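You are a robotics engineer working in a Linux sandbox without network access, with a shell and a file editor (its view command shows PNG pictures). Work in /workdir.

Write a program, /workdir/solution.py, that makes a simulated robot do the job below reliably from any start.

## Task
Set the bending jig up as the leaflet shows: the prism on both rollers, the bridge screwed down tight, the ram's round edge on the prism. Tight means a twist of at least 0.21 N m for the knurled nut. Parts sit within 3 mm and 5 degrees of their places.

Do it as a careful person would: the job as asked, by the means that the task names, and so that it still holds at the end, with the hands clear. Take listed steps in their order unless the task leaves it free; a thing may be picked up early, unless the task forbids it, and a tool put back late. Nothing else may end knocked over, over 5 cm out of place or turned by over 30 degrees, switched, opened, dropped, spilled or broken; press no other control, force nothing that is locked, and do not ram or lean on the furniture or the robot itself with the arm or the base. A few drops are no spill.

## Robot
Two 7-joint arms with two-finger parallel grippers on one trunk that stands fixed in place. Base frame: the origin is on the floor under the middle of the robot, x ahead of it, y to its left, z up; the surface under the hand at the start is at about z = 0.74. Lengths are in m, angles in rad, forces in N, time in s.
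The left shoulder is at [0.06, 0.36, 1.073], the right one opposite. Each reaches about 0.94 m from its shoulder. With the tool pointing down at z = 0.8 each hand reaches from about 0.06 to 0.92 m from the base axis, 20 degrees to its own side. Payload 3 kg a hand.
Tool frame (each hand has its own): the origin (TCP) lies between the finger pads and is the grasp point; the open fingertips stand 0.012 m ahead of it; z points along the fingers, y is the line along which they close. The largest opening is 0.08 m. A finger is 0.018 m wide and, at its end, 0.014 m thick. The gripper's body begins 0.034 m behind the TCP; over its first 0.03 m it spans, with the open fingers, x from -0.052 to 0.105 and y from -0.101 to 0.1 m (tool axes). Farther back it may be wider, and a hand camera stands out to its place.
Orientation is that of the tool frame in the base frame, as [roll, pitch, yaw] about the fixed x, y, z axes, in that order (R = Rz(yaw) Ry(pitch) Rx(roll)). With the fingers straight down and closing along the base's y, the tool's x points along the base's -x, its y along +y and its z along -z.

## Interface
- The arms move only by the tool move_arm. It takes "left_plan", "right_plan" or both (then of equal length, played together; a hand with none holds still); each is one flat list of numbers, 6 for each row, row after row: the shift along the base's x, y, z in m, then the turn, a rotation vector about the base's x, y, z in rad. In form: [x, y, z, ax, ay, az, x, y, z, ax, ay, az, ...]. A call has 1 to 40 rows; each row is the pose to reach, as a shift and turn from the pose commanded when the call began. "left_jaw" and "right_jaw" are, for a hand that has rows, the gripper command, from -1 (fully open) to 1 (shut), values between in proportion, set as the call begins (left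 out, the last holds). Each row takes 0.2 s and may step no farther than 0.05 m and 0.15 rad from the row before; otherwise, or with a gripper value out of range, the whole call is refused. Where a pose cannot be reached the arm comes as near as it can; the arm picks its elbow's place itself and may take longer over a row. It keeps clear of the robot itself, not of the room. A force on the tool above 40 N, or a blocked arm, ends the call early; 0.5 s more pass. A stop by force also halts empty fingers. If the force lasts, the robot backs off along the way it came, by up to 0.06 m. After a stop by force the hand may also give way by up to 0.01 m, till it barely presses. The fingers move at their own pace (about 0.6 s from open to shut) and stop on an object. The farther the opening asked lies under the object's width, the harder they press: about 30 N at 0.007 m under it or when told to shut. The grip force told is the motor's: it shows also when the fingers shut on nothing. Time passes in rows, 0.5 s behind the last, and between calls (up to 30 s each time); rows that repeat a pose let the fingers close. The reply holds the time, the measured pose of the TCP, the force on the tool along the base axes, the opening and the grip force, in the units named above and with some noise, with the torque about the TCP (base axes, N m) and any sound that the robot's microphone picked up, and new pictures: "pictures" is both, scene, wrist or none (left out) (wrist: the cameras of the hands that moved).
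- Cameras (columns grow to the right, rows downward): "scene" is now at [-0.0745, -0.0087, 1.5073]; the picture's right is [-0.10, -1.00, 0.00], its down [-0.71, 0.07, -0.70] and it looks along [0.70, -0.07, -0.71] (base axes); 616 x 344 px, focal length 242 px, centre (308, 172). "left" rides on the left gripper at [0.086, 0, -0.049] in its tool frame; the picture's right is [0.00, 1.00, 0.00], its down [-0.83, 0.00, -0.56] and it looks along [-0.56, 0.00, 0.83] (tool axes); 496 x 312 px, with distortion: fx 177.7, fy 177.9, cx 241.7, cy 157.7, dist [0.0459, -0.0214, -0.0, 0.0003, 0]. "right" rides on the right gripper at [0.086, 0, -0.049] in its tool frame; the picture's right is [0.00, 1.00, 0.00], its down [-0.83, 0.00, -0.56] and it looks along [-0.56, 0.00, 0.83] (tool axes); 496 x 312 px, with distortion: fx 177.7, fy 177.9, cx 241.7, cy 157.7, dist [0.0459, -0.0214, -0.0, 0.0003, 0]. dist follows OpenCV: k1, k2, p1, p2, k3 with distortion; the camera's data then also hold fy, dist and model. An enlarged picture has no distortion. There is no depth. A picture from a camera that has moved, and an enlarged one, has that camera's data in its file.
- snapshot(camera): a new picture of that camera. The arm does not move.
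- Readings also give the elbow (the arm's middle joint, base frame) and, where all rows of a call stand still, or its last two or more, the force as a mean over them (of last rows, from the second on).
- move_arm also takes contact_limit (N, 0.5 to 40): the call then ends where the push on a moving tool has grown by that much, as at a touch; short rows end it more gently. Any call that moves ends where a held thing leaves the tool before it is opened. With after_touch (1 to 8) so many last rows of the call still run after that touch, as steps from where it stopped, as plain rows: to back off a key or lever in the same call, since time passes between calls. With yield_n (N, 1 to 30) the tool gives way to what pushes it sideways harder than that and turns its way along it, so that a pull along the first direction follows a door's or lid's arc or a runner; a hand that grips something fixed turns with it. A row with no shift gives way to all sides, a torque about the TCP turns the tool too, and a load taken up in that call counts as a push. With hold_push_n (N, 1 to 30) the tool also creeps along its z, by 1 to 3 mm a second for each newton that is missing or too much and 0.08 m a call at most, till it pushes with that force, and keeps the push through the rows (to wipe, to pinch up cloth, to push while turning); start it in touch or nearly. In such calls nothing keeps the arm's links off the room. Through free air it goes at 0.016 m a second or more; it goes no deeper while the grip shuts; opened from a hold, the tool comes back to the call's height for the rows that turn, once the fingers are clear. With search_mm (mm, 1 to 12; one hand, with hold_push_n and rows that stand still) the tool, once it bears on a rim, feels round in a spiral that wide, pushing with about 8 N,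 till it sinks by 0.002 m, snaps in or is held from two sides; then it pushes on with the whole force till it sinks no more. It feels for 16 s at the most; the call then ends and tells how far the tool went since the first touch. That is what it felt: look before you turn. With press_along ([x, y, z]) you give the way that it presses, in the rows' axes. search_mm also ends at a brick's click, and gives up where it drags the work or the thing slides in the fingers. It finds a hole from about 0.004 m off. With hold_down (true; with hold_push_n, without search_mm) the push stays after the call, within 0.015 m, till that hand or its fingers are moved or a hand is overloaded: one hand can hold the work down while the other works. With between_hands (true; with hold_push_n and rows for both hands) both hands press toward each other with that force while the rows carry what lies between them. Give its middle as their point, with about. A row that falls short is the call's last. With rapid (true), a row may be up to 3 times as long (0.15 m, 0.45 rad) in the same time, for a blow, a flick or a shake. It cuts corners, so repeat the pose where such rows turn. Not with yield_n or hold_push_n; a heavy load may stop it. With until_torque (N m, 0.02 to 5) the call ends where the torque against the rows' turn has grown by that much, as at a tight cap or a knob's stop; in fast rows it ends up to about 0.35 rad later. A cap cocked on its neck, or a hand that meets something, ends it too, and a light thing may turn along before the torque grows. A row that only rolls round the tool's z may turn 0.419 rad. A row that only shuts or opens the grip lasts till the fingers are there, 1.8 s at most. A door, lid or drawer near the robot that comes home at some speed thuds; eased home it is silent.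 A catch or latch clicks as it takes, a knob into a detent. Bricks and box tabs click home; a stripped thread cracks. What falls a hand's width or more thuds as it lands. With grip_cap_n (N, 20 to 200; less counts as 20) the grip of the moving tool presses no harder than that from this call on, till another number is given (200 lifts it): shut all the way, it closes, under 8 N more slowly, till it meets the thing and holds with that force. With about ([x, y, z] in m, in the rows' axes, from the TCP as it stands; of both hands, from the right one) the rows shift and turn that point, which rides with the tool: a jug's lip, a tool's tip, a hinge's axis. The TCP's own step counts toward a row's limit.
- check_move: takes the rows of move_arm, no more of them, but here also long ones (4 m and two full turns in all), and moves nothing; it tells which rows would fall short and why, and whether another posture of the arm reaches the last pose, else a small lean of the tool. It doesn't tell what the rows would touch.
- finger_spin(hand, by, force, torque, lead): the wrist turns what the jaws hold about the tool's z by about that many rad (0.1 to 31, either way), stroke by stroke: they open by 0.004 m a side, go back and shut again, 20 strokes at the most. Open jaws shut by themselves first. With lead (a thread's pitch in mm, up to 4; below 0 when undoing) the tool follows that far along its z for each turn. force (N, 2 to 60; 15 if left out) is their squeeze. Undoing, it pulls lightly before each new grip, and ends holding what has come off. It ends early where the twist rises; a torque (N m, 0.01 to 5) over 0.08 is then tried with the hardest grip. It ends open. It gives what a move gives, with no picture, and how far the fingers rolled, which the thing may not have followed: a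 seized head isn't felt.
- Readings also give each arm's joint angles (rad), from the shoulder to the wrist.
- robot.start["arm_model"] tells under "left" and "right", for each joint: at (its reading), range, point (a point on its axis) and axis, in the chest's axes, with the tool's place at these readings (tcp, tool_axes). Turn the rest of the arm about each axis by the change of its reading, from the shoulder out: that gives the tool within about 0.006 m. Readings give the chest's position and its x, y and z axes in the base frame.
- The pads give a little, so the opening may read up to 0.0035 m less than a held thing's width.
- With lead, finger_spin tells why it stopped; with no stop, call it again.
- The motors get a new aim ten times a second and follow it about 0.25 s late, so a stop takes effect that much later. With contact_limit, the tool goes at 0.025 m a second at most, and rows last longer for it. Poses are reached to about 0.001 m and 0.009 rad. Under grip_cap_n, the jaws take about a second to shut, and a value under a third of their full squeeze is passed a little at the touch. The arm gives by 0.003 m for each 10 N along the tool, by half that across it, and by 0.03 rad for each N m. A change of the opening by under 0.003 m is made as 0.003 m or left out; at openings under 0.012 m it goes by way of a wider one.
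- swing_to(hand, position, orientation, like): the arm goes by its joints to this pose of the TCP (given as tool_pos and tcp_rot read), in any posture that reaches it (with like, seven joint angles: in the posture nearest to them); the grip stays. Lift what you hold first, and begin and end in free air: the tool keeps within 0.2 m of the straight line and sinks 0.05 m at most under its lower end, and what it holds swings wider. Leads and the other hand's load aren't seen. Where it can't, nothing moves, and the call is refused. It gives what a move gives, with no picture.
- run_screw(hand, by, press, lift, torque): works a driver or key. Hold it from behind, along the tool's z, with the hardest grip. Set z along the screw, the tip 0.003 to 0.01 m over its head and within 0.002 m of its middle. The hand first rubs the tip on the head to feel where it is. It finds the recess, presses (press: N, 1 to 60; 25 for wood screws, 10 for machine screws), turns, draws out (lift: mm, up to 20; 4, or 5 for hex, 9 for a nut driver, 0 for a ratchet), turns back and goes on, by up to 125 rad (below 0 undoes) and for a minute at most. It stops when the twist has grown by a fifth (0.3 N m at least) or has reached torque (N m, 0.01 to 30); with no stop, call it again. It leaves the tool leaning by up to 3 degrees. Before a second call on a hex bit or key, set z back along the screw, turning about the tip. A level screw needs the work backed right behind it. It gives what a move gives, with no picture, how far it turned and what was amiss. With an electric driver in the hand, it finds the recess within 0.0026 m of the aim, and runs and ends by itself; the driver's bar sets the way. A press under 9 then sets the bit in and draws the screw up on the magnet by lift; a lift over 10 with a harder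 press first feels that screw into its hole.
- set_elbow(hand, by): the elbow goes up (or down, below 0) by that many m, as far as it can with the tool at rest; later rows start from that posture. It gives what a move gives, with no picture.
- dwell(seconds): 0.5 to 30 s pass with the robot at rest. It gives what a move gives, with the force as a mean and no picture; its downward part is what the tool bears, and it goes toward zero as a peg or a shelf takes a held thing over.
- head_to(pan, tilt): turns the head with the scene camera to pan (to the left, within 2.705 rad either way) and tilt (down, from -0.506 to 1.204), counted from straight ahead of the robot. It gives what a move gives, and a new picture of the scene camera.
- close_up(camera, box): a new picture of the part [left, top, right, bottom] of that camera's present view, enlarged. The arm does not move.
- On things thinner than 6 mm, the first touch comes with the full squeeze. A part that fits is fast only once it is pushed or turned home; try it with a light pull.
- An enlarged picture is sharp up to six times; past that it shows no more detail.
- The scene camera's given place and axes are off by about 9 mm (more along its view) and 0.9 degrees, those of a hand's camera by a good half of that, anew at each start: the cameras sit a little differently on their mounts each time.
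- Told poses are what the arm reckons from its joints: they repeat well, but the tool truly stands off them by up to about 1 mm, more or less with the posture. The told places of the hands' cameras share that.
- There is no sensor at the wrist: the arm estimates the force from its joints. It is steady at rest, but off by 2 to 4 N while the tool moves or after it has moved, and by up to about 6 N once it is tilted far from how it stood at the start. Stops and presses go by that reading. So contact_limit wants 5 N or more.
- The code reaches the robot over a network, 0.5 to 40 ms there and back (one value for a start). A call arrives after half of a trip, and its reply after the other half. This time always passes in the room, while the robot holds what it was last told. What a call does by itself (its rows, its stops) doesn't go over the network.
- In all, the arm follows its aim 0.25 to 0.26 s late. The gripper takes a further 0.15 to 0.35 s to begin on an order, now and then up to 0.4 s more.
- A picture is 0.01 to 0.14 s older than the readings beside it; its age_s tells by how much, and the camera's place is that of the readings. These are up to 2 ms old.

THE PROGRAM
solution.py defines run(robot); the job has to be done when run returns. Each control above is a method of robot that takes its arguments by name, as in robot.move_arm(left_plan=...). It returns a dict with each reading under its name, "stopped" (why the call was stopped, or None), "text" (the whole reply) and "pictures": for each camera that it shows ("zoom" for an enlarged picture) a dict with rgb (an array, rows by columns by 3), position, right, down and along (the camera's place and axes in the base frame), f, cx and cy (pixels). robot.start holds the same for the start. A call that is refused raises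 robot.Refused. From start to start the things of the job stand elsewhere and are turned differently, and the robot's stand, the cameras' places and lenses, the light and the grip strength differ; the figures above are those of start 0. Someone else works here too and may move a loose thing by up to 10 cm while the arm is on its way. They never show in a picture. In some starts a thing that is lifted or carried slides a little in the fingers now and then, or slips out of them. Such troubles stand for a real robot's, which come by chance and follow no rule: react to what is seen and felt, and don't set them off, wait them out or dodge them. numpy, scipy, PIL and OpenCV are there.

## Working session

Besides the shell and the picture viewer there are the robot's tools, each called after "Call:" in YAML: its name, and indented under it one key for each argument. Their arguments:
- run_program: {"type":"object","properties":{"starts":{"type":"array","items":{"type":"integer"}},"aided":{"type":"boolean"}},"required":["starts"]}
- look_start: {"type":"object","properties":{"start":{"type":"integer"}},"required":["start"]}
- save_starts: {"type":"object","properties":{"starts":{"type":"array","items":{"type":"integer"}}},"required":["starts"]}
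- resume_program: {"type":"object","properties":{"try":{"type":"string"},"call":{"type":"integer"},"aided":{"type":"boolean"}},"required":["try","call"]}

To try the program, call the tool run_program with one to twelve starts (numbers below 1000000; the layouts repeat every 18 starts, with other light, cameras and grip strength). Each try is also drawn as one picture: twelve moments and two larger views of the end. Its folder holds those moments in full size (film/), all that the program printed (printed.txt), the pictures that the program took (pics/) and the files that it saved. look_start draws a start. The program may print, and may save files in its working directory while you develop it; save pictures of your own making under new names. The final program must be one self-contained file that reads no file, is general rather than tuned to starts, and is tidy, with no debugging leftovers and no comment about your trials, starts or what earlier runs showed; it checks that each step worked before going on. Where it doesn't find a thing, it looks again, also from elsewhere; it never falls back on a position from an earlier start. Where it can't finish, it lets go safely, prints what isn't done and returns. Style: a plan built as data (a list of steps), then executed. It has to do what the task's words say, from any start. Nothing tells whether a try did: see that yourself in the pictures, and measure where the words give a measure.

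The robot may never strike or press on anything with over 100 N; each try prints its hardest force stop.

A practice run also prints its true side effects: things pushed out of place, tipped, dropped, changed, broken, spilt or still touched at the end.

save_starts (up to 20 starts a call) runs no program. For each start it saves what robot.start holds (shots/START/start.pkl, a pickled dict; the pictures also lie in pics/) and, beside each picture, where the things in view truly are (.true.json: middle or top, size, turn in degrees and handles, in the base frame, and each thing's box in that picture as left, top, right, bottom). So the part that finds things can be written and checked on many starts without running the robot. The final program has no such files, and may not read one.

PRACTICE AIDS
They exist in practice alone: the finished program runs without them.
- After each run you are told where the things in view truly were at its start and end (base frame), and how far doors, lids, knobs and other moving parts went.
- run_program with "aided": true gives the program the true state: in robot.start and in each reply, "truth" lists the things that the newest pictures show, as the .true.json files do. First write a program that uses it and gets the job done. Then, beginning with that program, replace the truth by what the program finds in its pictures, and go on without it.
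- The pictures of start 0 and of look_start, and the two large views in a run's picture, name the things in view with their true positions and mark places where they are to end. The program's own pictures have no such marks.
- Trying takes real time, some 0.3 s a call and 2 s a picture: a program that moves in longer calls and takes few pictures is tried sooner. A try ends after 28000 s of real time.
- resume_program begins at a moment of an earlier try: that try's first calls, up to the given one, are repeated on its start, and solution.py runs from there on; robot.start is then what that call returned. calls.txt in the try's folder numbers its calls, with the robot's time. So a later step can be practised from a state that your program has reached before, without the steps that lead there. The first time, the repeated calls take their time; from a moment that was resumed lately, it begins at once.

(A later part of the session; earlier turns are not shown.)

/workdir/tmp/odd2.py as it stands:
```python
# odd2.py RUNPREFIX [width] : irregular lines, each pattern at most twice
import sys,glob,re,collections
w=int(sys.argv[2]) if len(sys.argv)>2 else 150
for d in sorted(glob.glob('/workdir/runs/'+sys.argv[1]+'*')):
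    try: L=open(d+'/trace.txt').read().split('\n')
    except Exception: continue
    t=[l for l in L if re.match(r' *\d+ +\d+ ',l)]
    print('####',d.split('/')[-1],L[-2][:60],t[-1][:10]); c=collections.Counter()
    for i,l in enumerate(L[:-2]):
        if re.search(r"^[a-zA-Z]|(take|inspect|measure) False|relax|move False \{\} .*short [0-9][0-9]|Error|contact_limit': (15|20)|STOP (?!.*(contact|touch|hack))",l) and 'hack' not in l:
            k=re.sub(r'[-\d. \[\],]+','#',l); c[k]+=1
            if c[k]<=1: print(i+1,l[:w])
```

Call:
run_program:
  starts: [144,145,146,147,149,150,151,152,153,154,155,156]
  aided: true

```text
start 144: the program ran to its end; ended at 772 s after 370 calls; force stops 0; side effects: none; picture: runs/034_start144/film.png
truly, at the start (base frame, m): support roller middle [0.646, 0.282, 0.761], turned -101.0 degrees; support roller middle [0.635, 0.222, 0.761], turned -101.0 degrees; concrete prism middle [0.63, -0.34, 0.76], turned 69.0 degrees; blue bridge middle [0.751, -0.205, 0.749], turned 106.0 degrees; loading ram middle [0.535, -0.081, 0.75], turned -71.0 degrees; knurled nut middle [0.53, 0.081, 0.747], turned -88.0 degrees; knurled nut middle [0.815, 0.137, 0.747], turned 62.0 degrees; parts board middle [0.675, 0.245, 0.75], turned -101.0 degrees; wooden holder middle [0.793, -0.3, 0.754], turned -90.0 degrees; bending jig base middle [0.758, -0.01, 0.81], turned -90.0 degrees
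truly, at the end (base frame, m): support roller middle [0.779, -0.045, 0.763], turned -80.0 degrees; support roller middle [0.758, -0.06, 0.78], turned -90.0 degrees; concrete prism middle [0.63, -0.34, 0.76], turned 69.0 degrees; blue bridge middle [0.751, -0.205, 0.749], turned 106.0 degrees; loading ram middle [0.535, -0.081, 0.75], turned -71.0 degrees; knurled nut middle [0.53, 0.081, 0.747], turned -88.0 degrees; knurled nut middle [0.815, 0.137, 0.747], turned 62.0 degrees
lay the right roller in its saddle: the left arm stopped on its way (stopped in row 13 (left hand): the held t
lay the right roller in its saddle: the roller didn't come up (stopped in row 7 (left hand): the held thing le
lay the right roller in its saddle: the roller doesn't go in
lay the left roller in its saddle: no roller is in sight
lay the left roller in its saddle: the roller can't be taken where it lies
lay the left roller in its saddle: the roller can't be taken where it lies
lay the left roller in its saddle: the roller can't be taken where it lies
lay the left roller in its saddle: the roller can't be taken where it lies
lay the left roller in its saddle: the roller can't be taken where it lies
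lay the left roller in its saddle: the roller can't be taken where it lies
lay the left roller in its saddle: the roller can't be taken where it lies
Not done: lay the left roller in its saddle; lay the prism on the rollers; set the bridge on the posts; set a

start 145: the program ran to its end; ended at 689 s after 410 calls; force stops 0; side effects: none; picture: runs/034_start145/film.png
truly, at the start (base frame, m): support roller middle [0.655, 0.299, 0.761], turned -91.0 degrees; support roller middle [0.654, 0.238, 0.761], turned -91.0 degrees; concrete prism middle [0.817, -0.364, 0.76], turned 148.0 degrees; blue bridge middle [0.512, 0.127, 0.749], turned 4.0 degrees; loading ram middle [0.444, -0.13, 0.75], turned -117.0 degrees; knurled nut middle [0.49, 0.232, 0.747], turned 171.0 degrees; knurled nut middle [0.516, 0.337, 0.747], turned 3.0 degrees; parts board middle [0.69, 0.268, 0.75], turned -91.0 degrees; wooden holder middle [0.743, -0.25, 0.754], turned -90.0 degrees; bending jig base middle [0.708, 0.04, 0.81], turned -90.0 degrees
truly, at the end (base frame, m): support roller middle [0.708, -0.01, 0.78], turned -90.0 degrees; support roller middle [0.708, 0.09, 0.78], turned 90.0 degrees; concrete prism middle [0.708, 0.04, 0.805], turned -90.0 degrees; blue bridge middle [0.708, 0.04, 0.854], turned 90.0 degrees; loading ram middle [0.708, 0.04, 0.863], turned 90.0 degrees; knurled nut middle [0.66, 0.04, 0.87], turned 127.0 degrees; knurled nut middle [0.756, 0.04, 0.87], turned -52.0 degrees; parts board middle [0.69, 0.271, 0.75], turned -91.0 degrees
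lay the left roller in its saddle: the left arm stopped on its way (stopped in row 5 (left hand): the held thi
The jig is set up.

start 146: the program ran to its end; ended at 626 s after 357 calls; force stops 0; side effects: none; picture: runs/034_start146/film.png
truly, at the start (base frame, m): support roller middle [0.586, 0.299, 0.761], turned -105.0 degrees; support roller middle [0.57, 0.239, 0.761], turned -105.0 degrees; concrete prism middle [0.431, -0.095, 0.76], turned 49.0 degrees; blue bridge middle [0.567, -0.286, 0.749], turned -65.0 degrees; loading ram middle [0.722, -0.158, 0.75], turned -151.0 degrees; knurled nut middle [0.652, 0.328, 0.752], turned 175.0 degrees; knurled nut middle [0.639, -0.097, 0.747], turned 94.0 degrees; parts board middle [0.612, 0.26, 0.75], turned -105.0 degrees; wooden holder middle [0.693, -0.25, 0.754], turned -90.0 degrees; bending jig base middle [0.658, 0.04, 0.81], turned -90.0 degrees; leaflet middle [0.853, 0.144, 0.873], turned -91.0 degrees
truly, at the end (base frame, m): support roller middle [0.658, -0.01, 0.78], turned -90.0 degrees; support roller middle [0.659, 0.09, 0.78], turned -90.0 degrees; concrete prism middle [0.658, 0.039, 0.805], turned 90.0 degrees; blue bridge middle [0.658, 0.04, 0.854], turned -90.0 degrees; loading ram middle [0.658, 0.04, 0.863], turned 90.0 degrees; knurled nut middle [0.61, 0.04, 0.87], turned 61.0 degrees; knurled nut middle [0.706, 0.04, 0.87], turned 71.0 degrees; parts board middle [0.611, 0.259, 0.75], turned -104.0 degrees
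The jig is set up.

start 147: the program ran to its end; ended at 690 s after 386 calls; force stops 0; side effects: none; picture: runs/034_start147/film.png
truly, at the start (base frame, m): support roller middle [0.526, 0.283, 0.761], turned -102.0 degrees; support roller middle [0.514, 0.223, 0.761], turned -102.0 degrees; concrete prism middle [0.467, -0.214, 0.76], turned 149.0 degrees; blue bridge middle [0.787, -0.173, 0.749], turned 37.0 degrees; loading ram middle [0.488, -0.067, 0.75], turned -2.0 degrees; knurled nut middle [0.53, -0.002, 0.747], turned 13.0 degrees; knurled nut middle [0.59, 0.284, 0.755], turned 22.0 degrees; parts board middle [0.554, 0.246, 0.75], turned -102.0 degrees; bending jig base middle [0.658, -0.01, 0.81], turned -90.0 degrees; wooden holder middle [0.693, -0.3, 0.754], turned -90.0 degrees
truly, at the end (base frame, m): support roller middle [0.658, -0.06, 0.78], turned -90.0 degrees; support roller middle [0.657, 0.04, 0.78], turned -90.0 degrees; concrete prism middle [0.658, -0.01, 0.805], turned -90.0 degrees; blue bridge middle [0.657, -0.01, 0.854], turned 90.0 degrees; loading ram middle [0.658, -0.009, 0.863], turned 90.0 degrees; knurled nut middle [0.609, -0.01, 0.87], turned -41.0 degrees; knurled nut middle [0.705, -0.01, 0.87], turned -15.0 degrees; parts board middle [0.554, 0.246, 0.75], turned -102.0 degrees; wooden holder middle [0.693, -0.3, 0.754], turned -90.0 degrees
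lay the prism on the rollers: the prism doesn't show well
set a nut on the near post: the left arm stopped on its way (stopped in row 5 (left hand): the held thing left
The jig is set up.

start 149: the program ran to its end; ended at 1526 s after 922 calls; force stops 0; side effects: none; picture: runs/034_start149/film.png
truly, at the start (base frame, m): support roller middle [0.774, 0.224, 0.761], turned -94.0 degrees; support roller middle [0.769, 0.163, 0.761], turned -94.0 degrees; concrete prism middle [0.623, -0.276, 0.76], turned -85.0 degrees; blue bridge middle [0.878, -0.119, 0.749], turned 8.0 degrees; loading ram middle [0.59, -0.121, 0.75], turned -36.0 degrees; knurled nut middle [0.654, 0.012, 0.747], turned 81.0 degrees; knurled nut middle [0.606, 0.184, 0.747], turned 161.0 degrees; parts board middle [0.807, 0.191, 0.75], turned -94.0 degrees; bending jig base middle [0.758, -0.01, 0.81], turned -90.0 degrees
truly, at the end (base frame, m): support roller middle [0.758, -0.061, 0.78], turned -91.0 degrees; support roller middle [0.759, 0.04, 0.78], turned -91.0 degrees; concrete prism middle [0.758, -0.011, 0.805], turned -91.0 degrees; blue bridge middle [0.758, -0.011, 0.854], turned -91.0 degrees; loading ram middle [0.758, -0.011, 0.863], turned 89.0 degrees; knurled nut middle [0.71, -0.01, 0.87], turned 11.0 degrees; knurled nut middle [0.806, -0.011, 0.87], turned 92.0 degrees
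screw the far nut tight: the nut doesn't come down tight
screw the far nut tight: the nut doesn't come down tight
The jig is set up.

start 150: the program ran to its end; ended at 765 s after 420 calls; force stops 0; side effects: none; picture: runs/034_start150/film.png
truly, at the start (base frame, m): support roller middle [0.725, 0.157, 0.761], turned -87.0 degrees; support roller middle [0.728, 0.095, 0.761], turned -87.0 degrees; concrete prism middle [0.623, -0.101, 0.76], turned -78.0 degrees; blue bridge middle [0.548, -0.275, 0.749], turned -138.0 degrees; loading ram middle [0.812, -0.295, 0.75], turned 126.0 degrees; knurled nut middle [0.845, 0.143, 0.75], turned -76.0 degrees; knurled nut middle [0.632, 0.077, 0.747], turned 93.0 degrees; parts board middle [0.761, 0.128, 0.75], turned -87.0 degrees; wooden holder middle [0.793, -0.4, 0.754], turned -90.0 degrees; bending jig base middle [0.758, -0.11, 0.81], turned -90.0 degrees
truly, at the end (base frame, m): support roller middle [0.758, -0.061, 0.78], turned -90.0 degrees; support roller middle [0.758, -0.16, 0.78], turned -90.0 degrees; concrete prism middle [0.759, -0.111, 0.805], turned -90.0 degrees; blue bridge middle [0.757, -0.11, 0.854], turned -90.0 degrees; loading ram middle [0.758, -0.109, 0.863], turned 90.0 degrees; knurled nut middle [0.71, -0.11, 0.87], turned 62.0 degrees; knurled nut middle [0.806, -0.11, 0.87], turned 51.0 degrees
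set a nut on the near post: the left arm stopped on its way (stopped in row 9 (left hand): the held thing left
The jig is set up.

start 151: the program ran to its end; ended at 634 s after 384 calls; force stops 0; side effects: none; picture: runs/034_start151/film.png
truly, at the start (base frame, m): support roller middle [0.676, 0.234, 0.761], turned -81.0 degrees; support roller middle [0.686, 0.174, 0.761], turned -81.0 degrees; concrete prism middle [0.625, -0.239, 0.76], turned -38.0 degrees; blue bridge middle [0.461, -0.289, 0.749], turned 37.0 degrees; loading ram middle [0.768, -0.218, 0.75], turned 62.0 degrees; knurled nut middle [0.431, 0.034, 0.747], turned 140.0 degrees; knurled nut middle [0.661, 0.092, 0.747], turned -124.0 degrees; wooden holder middle [0.693, -0.35, 0.754], turned -90.0 degrees; bending jig base middle [0.658, -0.06, 0.81], turned -90.0 degrees; parts board middle [0.716, 0.209, 0.75], turned -81.0 degrees; leaflet middle [0.942, -0.084, 0.873], turned -90.0 degrees
truly, at the end (base frame, m): support roller middle [0.658, -0.11, 0.78], turned -90.0 degrees; concrete prism middle [0.657, -0.06, 0.805], turned 90.0 degrees; blue bridge middle [0.657, -0.06, 0.854], turned 90.0 degrees; loading ram middle [0.658, -0.06, 0.863], turned -90.0 degrees; knurled nut middle [0.706, -0.06, 0.87], turned 102.0 degrees; knurled nut middle [0.61, -0.06, 0.87], turned -149.0 degrees; wooden holder middle [0.693, -0.35, 0.754], turned -90.0 degrees
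The jig is set up.

start 152: the program ran to its end; ended at 605 s after 369 calls; force stops 0; side effects: none; picture: runs/034_start152/film.png
truly, at the start (base frame, m): support roller middle [0.689, 0.294, 0.761], turned -89.0 degrees; support roller middle [0.69, 0.233, 0.761], turned -89.0 degrees; concrete prism middle [0.599, -0.202, 0.76], turned 32.0 degrees; blue bridge middle [0.781, -0.147, 0.749], turned 57.0 degrees; loading ram middle [0.569, -0.064, 0.75], turned 59.0 degrees; knurled nut middle [0.533, 0.306, 0.747], turned 119.0 degrees; knurled nut middle [0.851, 0.27, 0.747], turned -29.0 degrees; wooden holder middle [0.743, -0.25, 0.754], turned -90.0 degrees; bending jig base middle [0.708, 0.04, 0.81], turned -90.0 degrees; parts board middle [0.725, 0.264, 0.75], turned -89.0 degrees
truly, at the end (base frame, m): concrete prism middle [0.708, 0.039, 0.805], turned 90.0 degrees; blue bridge middle [0.708, 0.04, 0.854], turned 90.0 degrees; loading ram middle [0.708, 0.04, 0.863], turned -90.0 degrees; knurled nut middle [0.756, 0.04, 0.87], turned 67.0 degrees; knurled nut middle [0.66, 0.04, 0.87], turned -82.0 degrees
The jig is set up.

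start 153: the program ran to its end; ended at 568 s after 355 calls; force stops 0; side effects: none; picture: runs/034_start153/film.png
truly, at the start (base frame, m): support roller middle [0.7, 0.343, 0.761], turned -90.0 degrees; support roller middle [0.7, 0.282, 0.761], turned -90.0 degrees; concrete prism middle [0.629, -0.151, 0.76], turned 98.0 degrees; blue bridge middle [0.804, -0.114, 0.749], turned -96.0 degrees; loading ram middle [0.529, -0.093, 0.75], turned -45.0 degrees; knurled nut middle [0.587, 0.162, 0.747], turned 35.0 degrees; knurled nut middle [0.609, 0.412, 0.747], turned -28.0 degrees; wooden holder middle [0.743, -0.2, 0.754], turned -90.0 degrees; parts board middle [0.735, 0.312, 0.75], turned -90.0 degrees; bending jig base middle [0.708, 0.09, 0.81], turned -90.0 degrees
truly, at the end (base frame, m): support roller middle [0.708, 0.04, 0.78], turned -90.0 degrees; support roller middle [0.708, 0.14, 0.78], turned -90.0 degrees; concrete prism middle [0.708, 0.091, 0.805], turned 90.0 degrees; blue bridge middle [0.708, 0.09, 0.854], turned -90.0 degrees; loading ram middle [0.708, 0.091, 0.863], turned 90.0 degrees; knurled nut middle [0.66, 0.09, 0.87], turned -9.0 degrees; knurled nut middle [0.756, 0.09, 0.87], turned -70.0 degrees
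The jig is set up.

start 154: the program ran to its end; ended at 686 s after 405 calls; force stops 0; side effects: none; picture: runs/034_start154/film.png
truly, at the start (base frame, m): support roller middle [0.645, 0.287, 0.761], turned -103.0 degrees; support roller middle [0.632, 0.227, 0.761], turned -103.0 degrees; concrete prism middle [0.498, -0.177, 0.76], turned 72.0 degrees; blue bridge middle [0.633, -0.182, 0.749], turned 80.0 degrees; loading ram middle [0.668, -0.413, 0.75], turned 95.0 degrees; knurled nut middle [0.462, 0.264, 0.747], turned -79.0 degrees; knurled nut middle [0.712, 0.119, 0.747], turned -12.0 degrees; wooden holder middle [0.693, -0.3, 0.754], turned -90.0 degrees; bending jig base middle [0.658, -0.01, 0.81], turned -90.0 degrees; parts board middle [0.673, 0.249, 0.75], turned -103.0 degrees
truly, at the end (base frame, m): support roller middle [0.658, -0.06, 0.78], turned -90.0 degrees; support roller middle [0.658, 0.04, 0.78], turned -90.0 degrees; concrete prism middle [0.658, -0.011, 0.805], turned 90.0 degrees; blue bridge middle [0.658, -0.01, 0.854], turned 90.0 degrees; loading ram middle [0.658, -0.011, 0.863], turned 90.0 degrees; knurled nut middle [0.706, -0.01, 0.87], turned -119.0 degrees; knurled nut middle [0.61, -0.01, 0.87], turned 3.0 degrees; wooden holder middle [0.693, -0.3, 0.754], turned -90.0 degrees; parts board middle [0.673, 0.249, 0.75], turned -103.0 degrees
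stand the ram on the prism: the right arm stopped on its way (stopped in row 6 (right hand): the held thing le
The jig is set up.

start 155: the program ran to its end; ended at 636 s after 381 calls; force stops 0; side effects: none; picture: runs/034_start155/film.png
truly, at the start (base frame, m): support roller middle [0.689, 0.335, 0.761], turned -104.0 degrees; support roller middle [0.674, 0.275, 0.761], turned -104.0 degrees; concrete prism middle [0.792, 0.023, 0.76], turned 111.0 degrees; blue bridge middle [0.716, -0.121, 0.749], turned -76.0 degrees; loading ram middle [0.597, -0.335, 0.75], turned -39.0 degrees; knurled nut middle [0.537, 0.05, 0.747], turned 152.0 degrees; knurled nut middle [0.544, 0.228, 0.747], turned 129.0 degrees; wooden holder middle [0.693, -0.25, 0.754], turned -90.0 degrees; parts board middle [0.715, 0.296, 0.75], turned -104.0 degrees; bending jig base middle [0.658, 0.04, 0.81], turned -90.0 degrees
truly, at the end (base frame, m): support roller middle [0.657, -0.01, 0.78], turned -90.0 degrees; support roller middle [0.658, 0.09, 0.78], turned -90.0 degrees; concrete prism middle [0.658, 0.04, 0.805], turned 90.0 degrees; blue bridge middle [0.657, 0.04, 0.854], turned -90.0 degrees; loading ram middle [0.658, 0.04, 0.863], turned 90.0 degrees; knurled nut middle [0.61, 0.04, 0.87], turned 129.0 degrees; knurled nut middle [0.706, 0.04, 0.87], turned 94.0 degrees; parts board middle [0.716, 0.299, 0.75], turned -105.0 degrees
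The jig is set up.

start 156: the program ran to its end; ended at 644 s after 381 calls; force stops 0; side effects: none; picture: runs/034_start156/film.png
truly, at the start (base frame, m): support roller middle [0.581, 0.282, 0.761], turned -100.0 degrees; support roller middle [0.57, 0.221, 0.761], turned -100.0 degrees; concrete prism middle [0.532, -0.251, 0.76], turned 116.0 degrees; blue bridge middle [0.694, -0.14, 0.749], turned -122.0 degrees; loading ram middle [0.93, -0.233, 0.75], turned 86.0 degrees; knurled nut middle [0.671, 0.407, 0.747], turned 116.0 degrees; knurled nut middle [0.666, 0.316, 0.749], turned 47.0 degrees; wooden holder middle [0.743, -0.25, 0.754], turned -90.0 degrees; parts board middle [0.61, 0.246, 0.75], turned -100.0 degrees; bending jig base middle [0.708, 0.04, 0.81], turned -90.0 degrees
truly, at the end (base frame, m): support roller middle [0.708, -0.01, 0.78], turned -90.0 degrees; support roller middle [0.708, 0.09, 0.78], turned -90.0 degrees; concrete prism middle [0.708, 0.039, 0.805], turned -90.0 degrees; blue bridge middle [0.707, 0.04, 0.854], turned -90.0 degrees; loading ram middle [0.708, 0.04, 0.863], turned 90.0 degrees; knurled nut middle [0.756, 0.04, 0.87], turned 56.0 degrees; knurled nut middle [0.66, 0.04, 0.87], turned -39.0 degrees; parts board middle [0.61, 0.246, 0.75], turned -100.0 degrees
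The jig is set up.
```

```bash
cd /workdir; python3 tmp/odd2.py 034 140 | grep -v "STOP.*changed by\|held thing left\|move False"
```

```text
#### 034_start144 Not done: lay the left roller in its saddle; lay the prism o  369  758 
96  151  290   relax [ 0.23  -0.283  0.023  2.758  0.016  0.492 -0.017] wanted [ 0.23 -0.28  0.02  2.76  0.01  0.49 -0.01] 
134 lay the right roller in its saddle: the roller doesn't go in
170 lay the left roller in its saddle: no roller is in sight
196 lay the left roller in its saddle: the roller can't be taken where it lies
#### 034_start145 The jig is set up.  408  680 
#### 034_start146 The jig is set up.  355  617 
#### 034_start147 The jig is set up.  384  682 
67   74  139  measure False [0.0] prism [466.9, -214.6, 760.0] yaw 150 tilt 0 err [10.9, -80.6, 0.0] tilt 0 
68 lay the prism on the rollers: the prism doesn't show well
#### 034_start149 The jig is set up.  919 1519 
226 screw the far nut tight: the nut doesn't come down tight
382  903 1490   relax [ 2.784 -0.349 -2.349  2.035 -0.34   0.878 -1.869] wanted [ 0.36  0.25  0.04  2.04 -0.03  0.84 -2.09] 
#### 034_start150 The jig is set up.  418  756 
#### 034_start151 The jig is set up.  382  626 
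#### 034_start152 The jig is set up.  367  596 
#### 034_start153 The jig is set up.  353  560 
#### 034_start154 The jig is set up.  403  677 
105  124  223  measure False [0.01] nut [460.9, 264.1, 747.5] yaw -0 tilt 0 err [-69.1, 47.1, 0.5] tilt 0 
106  125  225 take False gap 47.7 
#### 034_start155 The jig is set up.  379  628 
#### 034_start156 The jig is set up.  379  637 
```

```bash
cd /workdir; ls runs | tail -20; wc -l src/*.py; cat src/g_job.py
```

```text
029_start0
030_start0
031_start12
032_start16
033_start105
033_start112
033_start121
033_start130
034_start144
034_start145
034_start146
034_start147
034_start149
034_start150
034_start151
034_start152
034_start153
034_start154
034_start155
034_start156
  476 src/a_geom.py
  174 src/b_models.py
  198 src/c_find.py
  302 src/d_arm.py
  244 src/e_choose.py
  265 src/f_look.py
  358 src/g_job.py
 2017 total


# ---------------------------------------------------------------- doing the job

TOUCH = 8.0
NUT_OPENING, NUT_TORQUE, NOTCH = 0.038, 0.25, 0.135


class Stance(NamedTuple):
    """How a hand stands round a nut."""
    arm: Arm
    seat: np.ndarray
    yaw: float
    pitch: float

    @property
    def pose(self):
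        centre = apply(self.arm.room.jig.pose @ self.seat, 0.0115 * Z)
        return tool_pose(centre, self.yaw, -self.pitch * Y) @ shift(z=-HANDLING["nut"].back)

    def sweep(self, q, way):
        """This stance and the ones after it, a notch apart, as far as the arm can turn the hand one way."""
        arm, stances, hand = self.arm, [self], self.arm.parts(NUT_OPENING)
        for angle in way * np.arange(NOTCH, 5.0, NOTCH):
            stance = self._replace(yaw=self.yaw + angle)
            pose = stance.pose
            last, q = q, arm.room.follow(arm.chain, q, [pose])
            if q is None or arm.chain.span(pose) > LONGEST or arm.room.clearance(pose, hand, most=0.002) < 0.001:
                break
            if arm.chain.slack(q)[6] < min(0.3, arm.chain.slack(last)[6]):
                break
            stances.append(stance)
        return stances


def choose_stance(arms, seat):
    """The arm, and the turn and pitch of its hand, for long strokes on a nut."""
    options = []
    for arm, pitch in itertools.product(arms, deg([0, 5, 10, 15, 20])):
        stances = [Stance(arm, seat, yaw, pitch) for yaw in deg(np.arange(-180, 180, 30))]
        costs = awkwardness(arm, np.array([stance.pose for stance in stances]))
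        for k in np.argsort(costs)[:min(3, np.isfinite(costs).sum())]:
            q = arrives(arm, arm.q, arm.pose, stances[k].pose, 0.035, arm.parts(NUT_OPENING))
            if q is not None:
                notches = sum(len(stances[k].sweep(q, way)) - 1 for way in (-1, 1))
                parked = apart(arm.pose, arm.rest)[0] < 0.02
                options += [(costs[k] + 400 / notches + 10 * parked, stances[k])] if notches > 5 else []
                break
    if not options:
        raise Trouble("no hand has room to turn the nut")
    return min(options, key=lambda option: option[0])[1]


def swing(stances, quick, **options):
    """Turns a hand from the first stance through the others; tells whether it got there without meeting the torque."""
    arm, stride = stances[0].arm, 3 if quick and not stances[0].pitch else 1
    free = arm.move([stance.pose for stance in stances[:0:-stride][::-1] or stances], **options)
    if not free and "torque" not in (arm.stop or ""):
        raise Trouble(f"the {arm.hand} hand is hindered round the nut ({arm.stop})")
    return free


class Job(Lookout):
    def goals(self, kind, seat):
        return self.room.jig.pose @ shift(z=HANDLING[kind].release) @ seat @ HANDLING[kind].alike

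    def put(self, kind, seat):
        """Takes a part from where it lies and puts it on its seat in the jig."""
        arm = self.fetch(kind, seat)
        self.insert(arm, seat)
        part = self.let_go(arm, seat)
        fine, seen = self.inspect(arm, part)
        if not fine:
            self.room.swap(part, seen)
            raise Trouble(f"the {kind} doesn't sit right")

    def grip_for(self, parts, seat):
        kind = parts[0].kind
        return choose_grip(self.arms, parts, self.goals(kind, seat), HANDLING[kind].rise)

    def make_room(self, seats):
        """Moves out the parts that will be hard to take where they lie, once the jig is partly built."""
        room = self.room
        for n, (kind, seat) in enumerate(seats):
            for _ in range(10):
                things, gone = room.things, {earlier for earlier, _ in seats[:n]} - {kind}
                room.things = [t for t in things if t.kind not in gone] + [Seated(k, room.jig, s) for k, s in seats[:n]]
                awkward = [part for part in room.loose(kind) if not self.grip_for([part], seat)]
                room.things = things
                if not awkward or not self.bring_out(awkward[0]):
                    break

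    def bring_out(self, part):
        """Makes one move to get a part to lie where it's easier to take: a closer look, a lift or a push."""
        if not part.views and self.study(part) or on_edge(part) and self.nudge(part):
            return True
        goals = free_poses(self.room, part)
        grip = choose_grip(self.arms, [part], goals, 0.05, True)
        grip = grip or choose_slide(self.arms, part) or choose_shove(self.arms, part)
        if grip and self.hover(grip):
            if not grip.width:
                self.push(grip)
            elif self.take(grip):
                self.set_down(grip.arm, goals)
        return bool(grip)

    def nudge(self, part):
        """Pushes a part so that it comes to lie otherwise; tells whether there was a way to."""
        grip = choose_nudge(self.arms, part)
        if grip:
            self.use(grip.arm)
            grip.arm.travel(shift(z=HOVER) @ grip.grasp, 0.06)
            self.push(grip)
        return bool(grip)

    def fetch(self, kind, seat):
        """Takes a part in a grip that can put it on its seat; gives the arm that holds it."""
        for n in range(14):
            parts = [part for part in self.room.loose(kind) if part.aloft] or self.room.loose(kind)
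            if not parts:
                raise Trouble(f"no {kind} is in sight")
            grip = self.grip_for(parts, seat)
            if grip and self.hover(grip) and self.take(grip):
                return grip.arm
            hopeful = grip or any(self.bring_out(part) for part in parts)
            if (n == 7 or not hopeful) and not self.nudge(grip.part if grip else parts[0]) and not hopeful:
                break
        raise Trouble(f"the {kind} can't be taken where it lies")

    def hover(self, grip):
        """Goes over a part and looks; tells whether the grip still suits it."""
        self.use(grip.arm)
        grip.arm.travel(shift(z=HOVER) @ grip.grasp, grip.opening or 0.06)
        meant = grip.grasp
        self.locate(grip.arm, grip.part)
        distance, angle = apart(meant, grip.grasp)
        return distance < 0.006 and angle < deg(6) and open_above(grip)

    def take(self, grip):
        """Comes down on a part and lifts it, if it still lies there; tells whether it did."""
        arm, part = grip.arm, grip.part
        arm.go(shift(z=HOVER) @ grip.grasp)
        arm.go(grip.grasp, 0.005, contact_limit=TOUCH)
        meant, view = grip.grasp, arm.look(part.hull)
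        there = self.measure(part, view, [part]) and apart(meant, grip.grasp)[0] < 0.004
        if not there or apart(view.tool, grip.grasp)[0] > 0.0045:
            self.room.balks += [meant] * bool(there)
            arm.go(shift(z=HOVER) @ meant, 0.015)
            return False
        arm.go(raised(grip.grasp, view.tool[2, 3] + 0.001 * bool(arm.stop)), 0.002, view.tool, contact_limit=TOUCH)
        arm.jaws(0)
        if not -0.0045 < arm.gap - grip.width < 0.003:
            arm.jaws(grip.opening)
            arm.go(shift(z=HOVER) @ meant, 0.015)
            return False
        self.room.things.remove(part)
        arm.load, arm.width = part.at(inv(grip.pose)), grip.width
        if not arm.go(shift(z=HOVER) @ meant, 0.01):
            raise Trouble(f"the {part.kind} didn't come up ({arm.stop})")
        self.measure_load(arm, arm.look(apply(arm.pose, arm.load.hull)))
        return True

    def push(self, grip):
        """Moves a part with shut fingers, by its top or from the side."""
        arm, part, way = grip.arm, grip.part, frame((grip.goal - grip.part.pose)[:3, 3])
        arm.go(shift(z=HOVER) @ grip.grasp)
        arm.jaws(0)
        if grip.bears:
            arm.go(shift(z=-0.008) @ grip.grasp, 0.004, contact_limit=TOUCH)
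            if arm.stop and apart(arm.pose, grip.grasp)[0] < 0.008:
                arm.go(shift(*way[:2, 3]) @ arm.wanted, 0.005, hold_push_n=12, press_along=[0, 0, -1])
        elif arm.go(grip.grasp, 0.004, contact_limit=TOUCH):
            arm.go(way @ grip.grasp, 0.004, contact_limit=TOUCH)
        arm.go(shift(z=HOVER) @ frame(arm.pose[:3, 3], grip.grasp[:3, :3]), 0.01)
        arm.jaws(0.06)
        part.pose, part.views = shift(*(arm.pose - grip.grasp)[:2, 3]) @ part.pose, []
        self.locate(arm, part)

    def carry(self, arm, goals, rise):
        """Brings the load over the best of the goals; gives that goal's number."""
        for _, k in placings(arm, arm.load, arm.width, goals, least=-0.002):
            end = goals[k] @ inv(arm.load.pose)
            if arrives(arm, arm.q, arm.pose, end, rise, arm.parts(arm.gap, arm.load)) is not None:
                arm.travel(shift(z=rise) @ end)
                return k
        raise Trouble(f"the {arm.load.kind} can't be put down the way it lies in the hand")

    def aim(self, arm, seat):
        """Sets the load just over its seat, by the camera; gives the tool's pose for the seat."""
        handling = HANDLING[arm.load.kind]
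        k, whole = self.carry(arm, self.goals(arm.load.kind, seat), handling.rise), arm.look()
        for n in range(6):
            goal = self.goals(arm.load.kind, seat)[k]
            view = arm.look(np.vstack([apply(arm.pose, arm.load.hull), arm.load.at(goal).hull]))
            self.measure_load(arm, view)
            self.measure_jig(arm, [view, whole])
            end = self.goals(arm.load.kind, seat)[k] @ inv(arm.load.pose)
            over = shift(z=handling.entry - handling.release) @ end
            distance, angle = apart(view.tool, over)
            if angle > deg(8) or np.linalg.norm((view.tool - over)[:2, 3]) > 0.008:
                arm.go(shift(z=0.02) @ arm.pose, 0.01)
                k, whole = self.carry(arm, self.goals(arm.load.kind, seat), handling.rise), arm.look()
                continue
            if not arm.go(over, 0.004, view.tool, contact_limit=TOUCH):
                arm.go(shift(z=0.012) @ arm.pose)
            elif distance < 0.0008 + 0.0002 * n and angle < deg(1 + 0.1 * n):
                return end
        raise Trouble(f"the {arm.load.kind} doesn't come to rest over its seat")

    def insert(self, arm, seat):
        """Lowers the load till it bears on its seat."""
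        handling = HANDLING[arm.load.kind]
        for offset in ((0, 0), (1, 0), (-1, 0), (0, 1), (0, -1)):
            end = self.aim(arm, seat)
            over = shift(*0.001 * np.array(offset)) @ arm.wanted
            arm.go(over)
            arm.go(shift(z=handling.release - handling.entry - handling.press) @ over, 0.002, contact_limit=TOUCH)
            if not arm.holds:
                raise Trouble(f"the {arm.load.kind} left the hand")
            if arm.pose[2, 3] - end[2, 3] < 0.003:
                return
            arm.go(shift(z=0.012) @ over, 0.005)
        raise Trouble(f"the {arm.load.kind} doesn't go in")

    def let_go(self, arm, seat=None):
        """Opens the hand and lifts it clear; gives the part, which is known to lie there now."""
        part, arm.load = arm.load.at(arm.pose @ arm.load.pose), None
        if seat is not None:
            part = Seated(part.kind, self.room.jig, shift(z=HANDLING[part.kind].rest) @ seat)
        self.room.things.append(part)
        arm.move([arm.pose], arm.width + 0.008)
        arm.jaws(arm.width + 0.008)
        if not arm.go(shift(z=0.05) @ arm.wanted, 0.005, contact_limit=15):
            raise Trouble(f"the {arm.hand} hand didn't come clear of the {part.kind}")
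        return part

    def set_down(self, arm, goals):
        """Lays the load on the table, in one of some poses."""
        goal = goals[self.carry(arm, goals, 0.05)]
        arm.go(shift(z=-0.055) @ arm.wanted, 0.004, contact_limit=TOUCH)
        self.let_go(arm).pose = goal

    def tighten(self, kind, seat):
        """Screws a nut down till it is seen on the bridge, and stroke after stroke meets the full torque at once."""
        nut, stance = self.room.seated(kind)[-1], choose_stance(self.arms, seat)
        arm, turned, stops = stance.arm, 0.0, 0
        self.use(arm)
        arm.travel(shift(z=0.035) @ stance.pose, NUT_OPENING)
        self.measure_jig(arm, [arm.look(), arm.look(nut.hull)])
        arm.go(shift(z=0.035) @ stance.pose)
        if not arm.go(stance.pose, 0.005, contact_limit=TOUCH):
            raise Trouble("the hand didn't come down round the nut")
        while stops < 3:
            if turned > 75:
                raise Trouble("the nut doesn't come down tight")
            back = stance.sweep(arm.q, 1)
            swing(back, True)
            self.follow_nut(arm, nut)
            down = nut.seat[2, 3] - seat[2, 3] < 0.0015
            stance, met = self.stroke(back[-1], not stops)
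            turned += back[-1].yaw - stance.yaw
            stops = 0 if met is None else stops + 1 if down and met < 0.8 else 1
        arm.go(shift(z=0.04) @ stance.pose, 0.005, contact_limit=15)
        nut.seat = seat
        if not self.inspect(arm, nut)[0]:
            raise Trouble("the nut isn't down on the bridge")

    def stroke(self, stance, quick):
        """Takes the nut, turns it and lets go; gives the stance then, and after what angle it met the torque, if so."""
        arm, stances, met = stance.arm, stance.sweep(stance.arm.q, -1), None
        arm.move([stance.pose])
        arm.jaws(0)
        if len(stances) < 3 or abs(arm.gap - 0.027) > 0.004:
            raise Trouble("the nut isn't between the pads")
        if not swing(stances, quick, until_torque=NUT_TORQUE):
            k = int(np.argmin([apart(arm.pose, later.pose)[1] for later in stances]))
            met, stances = k * NOTCH, stances[k:k + 10]
            swing(stances, False)  # on, with all the twist that the pads can give
        arm.move([stances[-1].pose], NUT_OPENING)
        arm.jaws(NUT_OPENING)
        return stances[-1], met

    def clear_away(self):
        """Empties the hands and takes them off the table."""
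        for arm in self.arms:
            if arm.load and arm.holds:
                arm.go(shift(z=0.03) @ arm.pose, 0.005, contact_limit=20)
                with contextlib.suppress(Trouble):
                    self.set_down(arm, free_poses(self.room, arm.load.at(arm.pose @ arm.load.pose)))
            if arm.load and arm.holds:
                self.set_down(arm, as_held(arm))
            arm.load = None
            if arm.gap < 0.03:
                arm.jaws(arm.gap + 0.01)
            if arm.pose[2, 3] < LEVEL + 0.2:
                arm.go(raised(arm.pose, LEVEL + 0.2), 0.01, contact_limit=15)
        self.use(None)

    def recover(self):
        """Clears the table of the hands, and finds the loose things anew."""
        self.clear_away()
        if all(arm.jig is not None for arm in self.arms):
            self.check_jig()
            self.survey(list(COUNTS)[2:])

    def attempt(self, step):
        """Does a step, and after a mishap looks round and does it anew; tells whether it came off."""
        for again in range(8):
            try:
                if again:
                    self.recover()
                step.action(self, *step.details)
                return True
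            except Exception as trouble:
                print(f"{step.name}: {trouble}")
        return False


class Step(NamedTuple):
    name: str
    action: object
    details: tuple = ()
    needed: bool = True


SEATS = {
    "right roller": ("roller", shift(SPAN_X, 0, ROLLER_Z)),
    "left roller": ("roller", shift(-SPAN_X, 0, ROLLER_Z)),
    "prism": ("prism", shift(z=PRISM_Z)),
    "bridge": ("bridge", shift(z=BRIDGE_Z)),
    "far nut": ("nut", shift(0, POST_Y, NUT_Z)),
    "near nut": ("nut", shift(0, -POST_Y, NUT_Z)),
    "ram": ("ram", shift(z=RAM_Z)),
}
PLAN = [
    Step("find the things", Job.find_things),
    Step("bring the parts within reach", Job.make_room, (list(SEATS.values()),), needed=False),
    Step("lay the right roller in its saddle", Job.put, SEATS["right roller"]),
    Step("lay the left roller in its saddle", Job.put, SEATS["left roller"]),
    Step("lay the prism on the rollers", Job.put, SEATS["prism"]),
    Step("set the bridge on the posts", Job.put, SEATS["bridge"]),
    Step("set a nut on the far post", Job.put, SEATS["far nut"]),
    Step("screw the far nut tight", Job.tighten, SEATS["far nut"]),
    Step("set a nut on the near post", Job.put, SEATS["near nut"]),
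    Step("screw the near nut tight", Job.tighten, SEATS["near nut"]),
    Step("stand the ram on the prism", Job.put, SEATS["ram"]),
    Step("take the hands clear", Job.clear_away),
]


def run(robot):
    job = Job(robot)
    for n, step in enumerate(PLAN):
        if not job.attempt(step) and step.needed:
            job.attempt(Step("let go and take the hands clear", Job.clear_away))
            print("Not done:", "; ".join(later.name for later in PLAN[n:]))
            return
    print("The jig is set up.")
```

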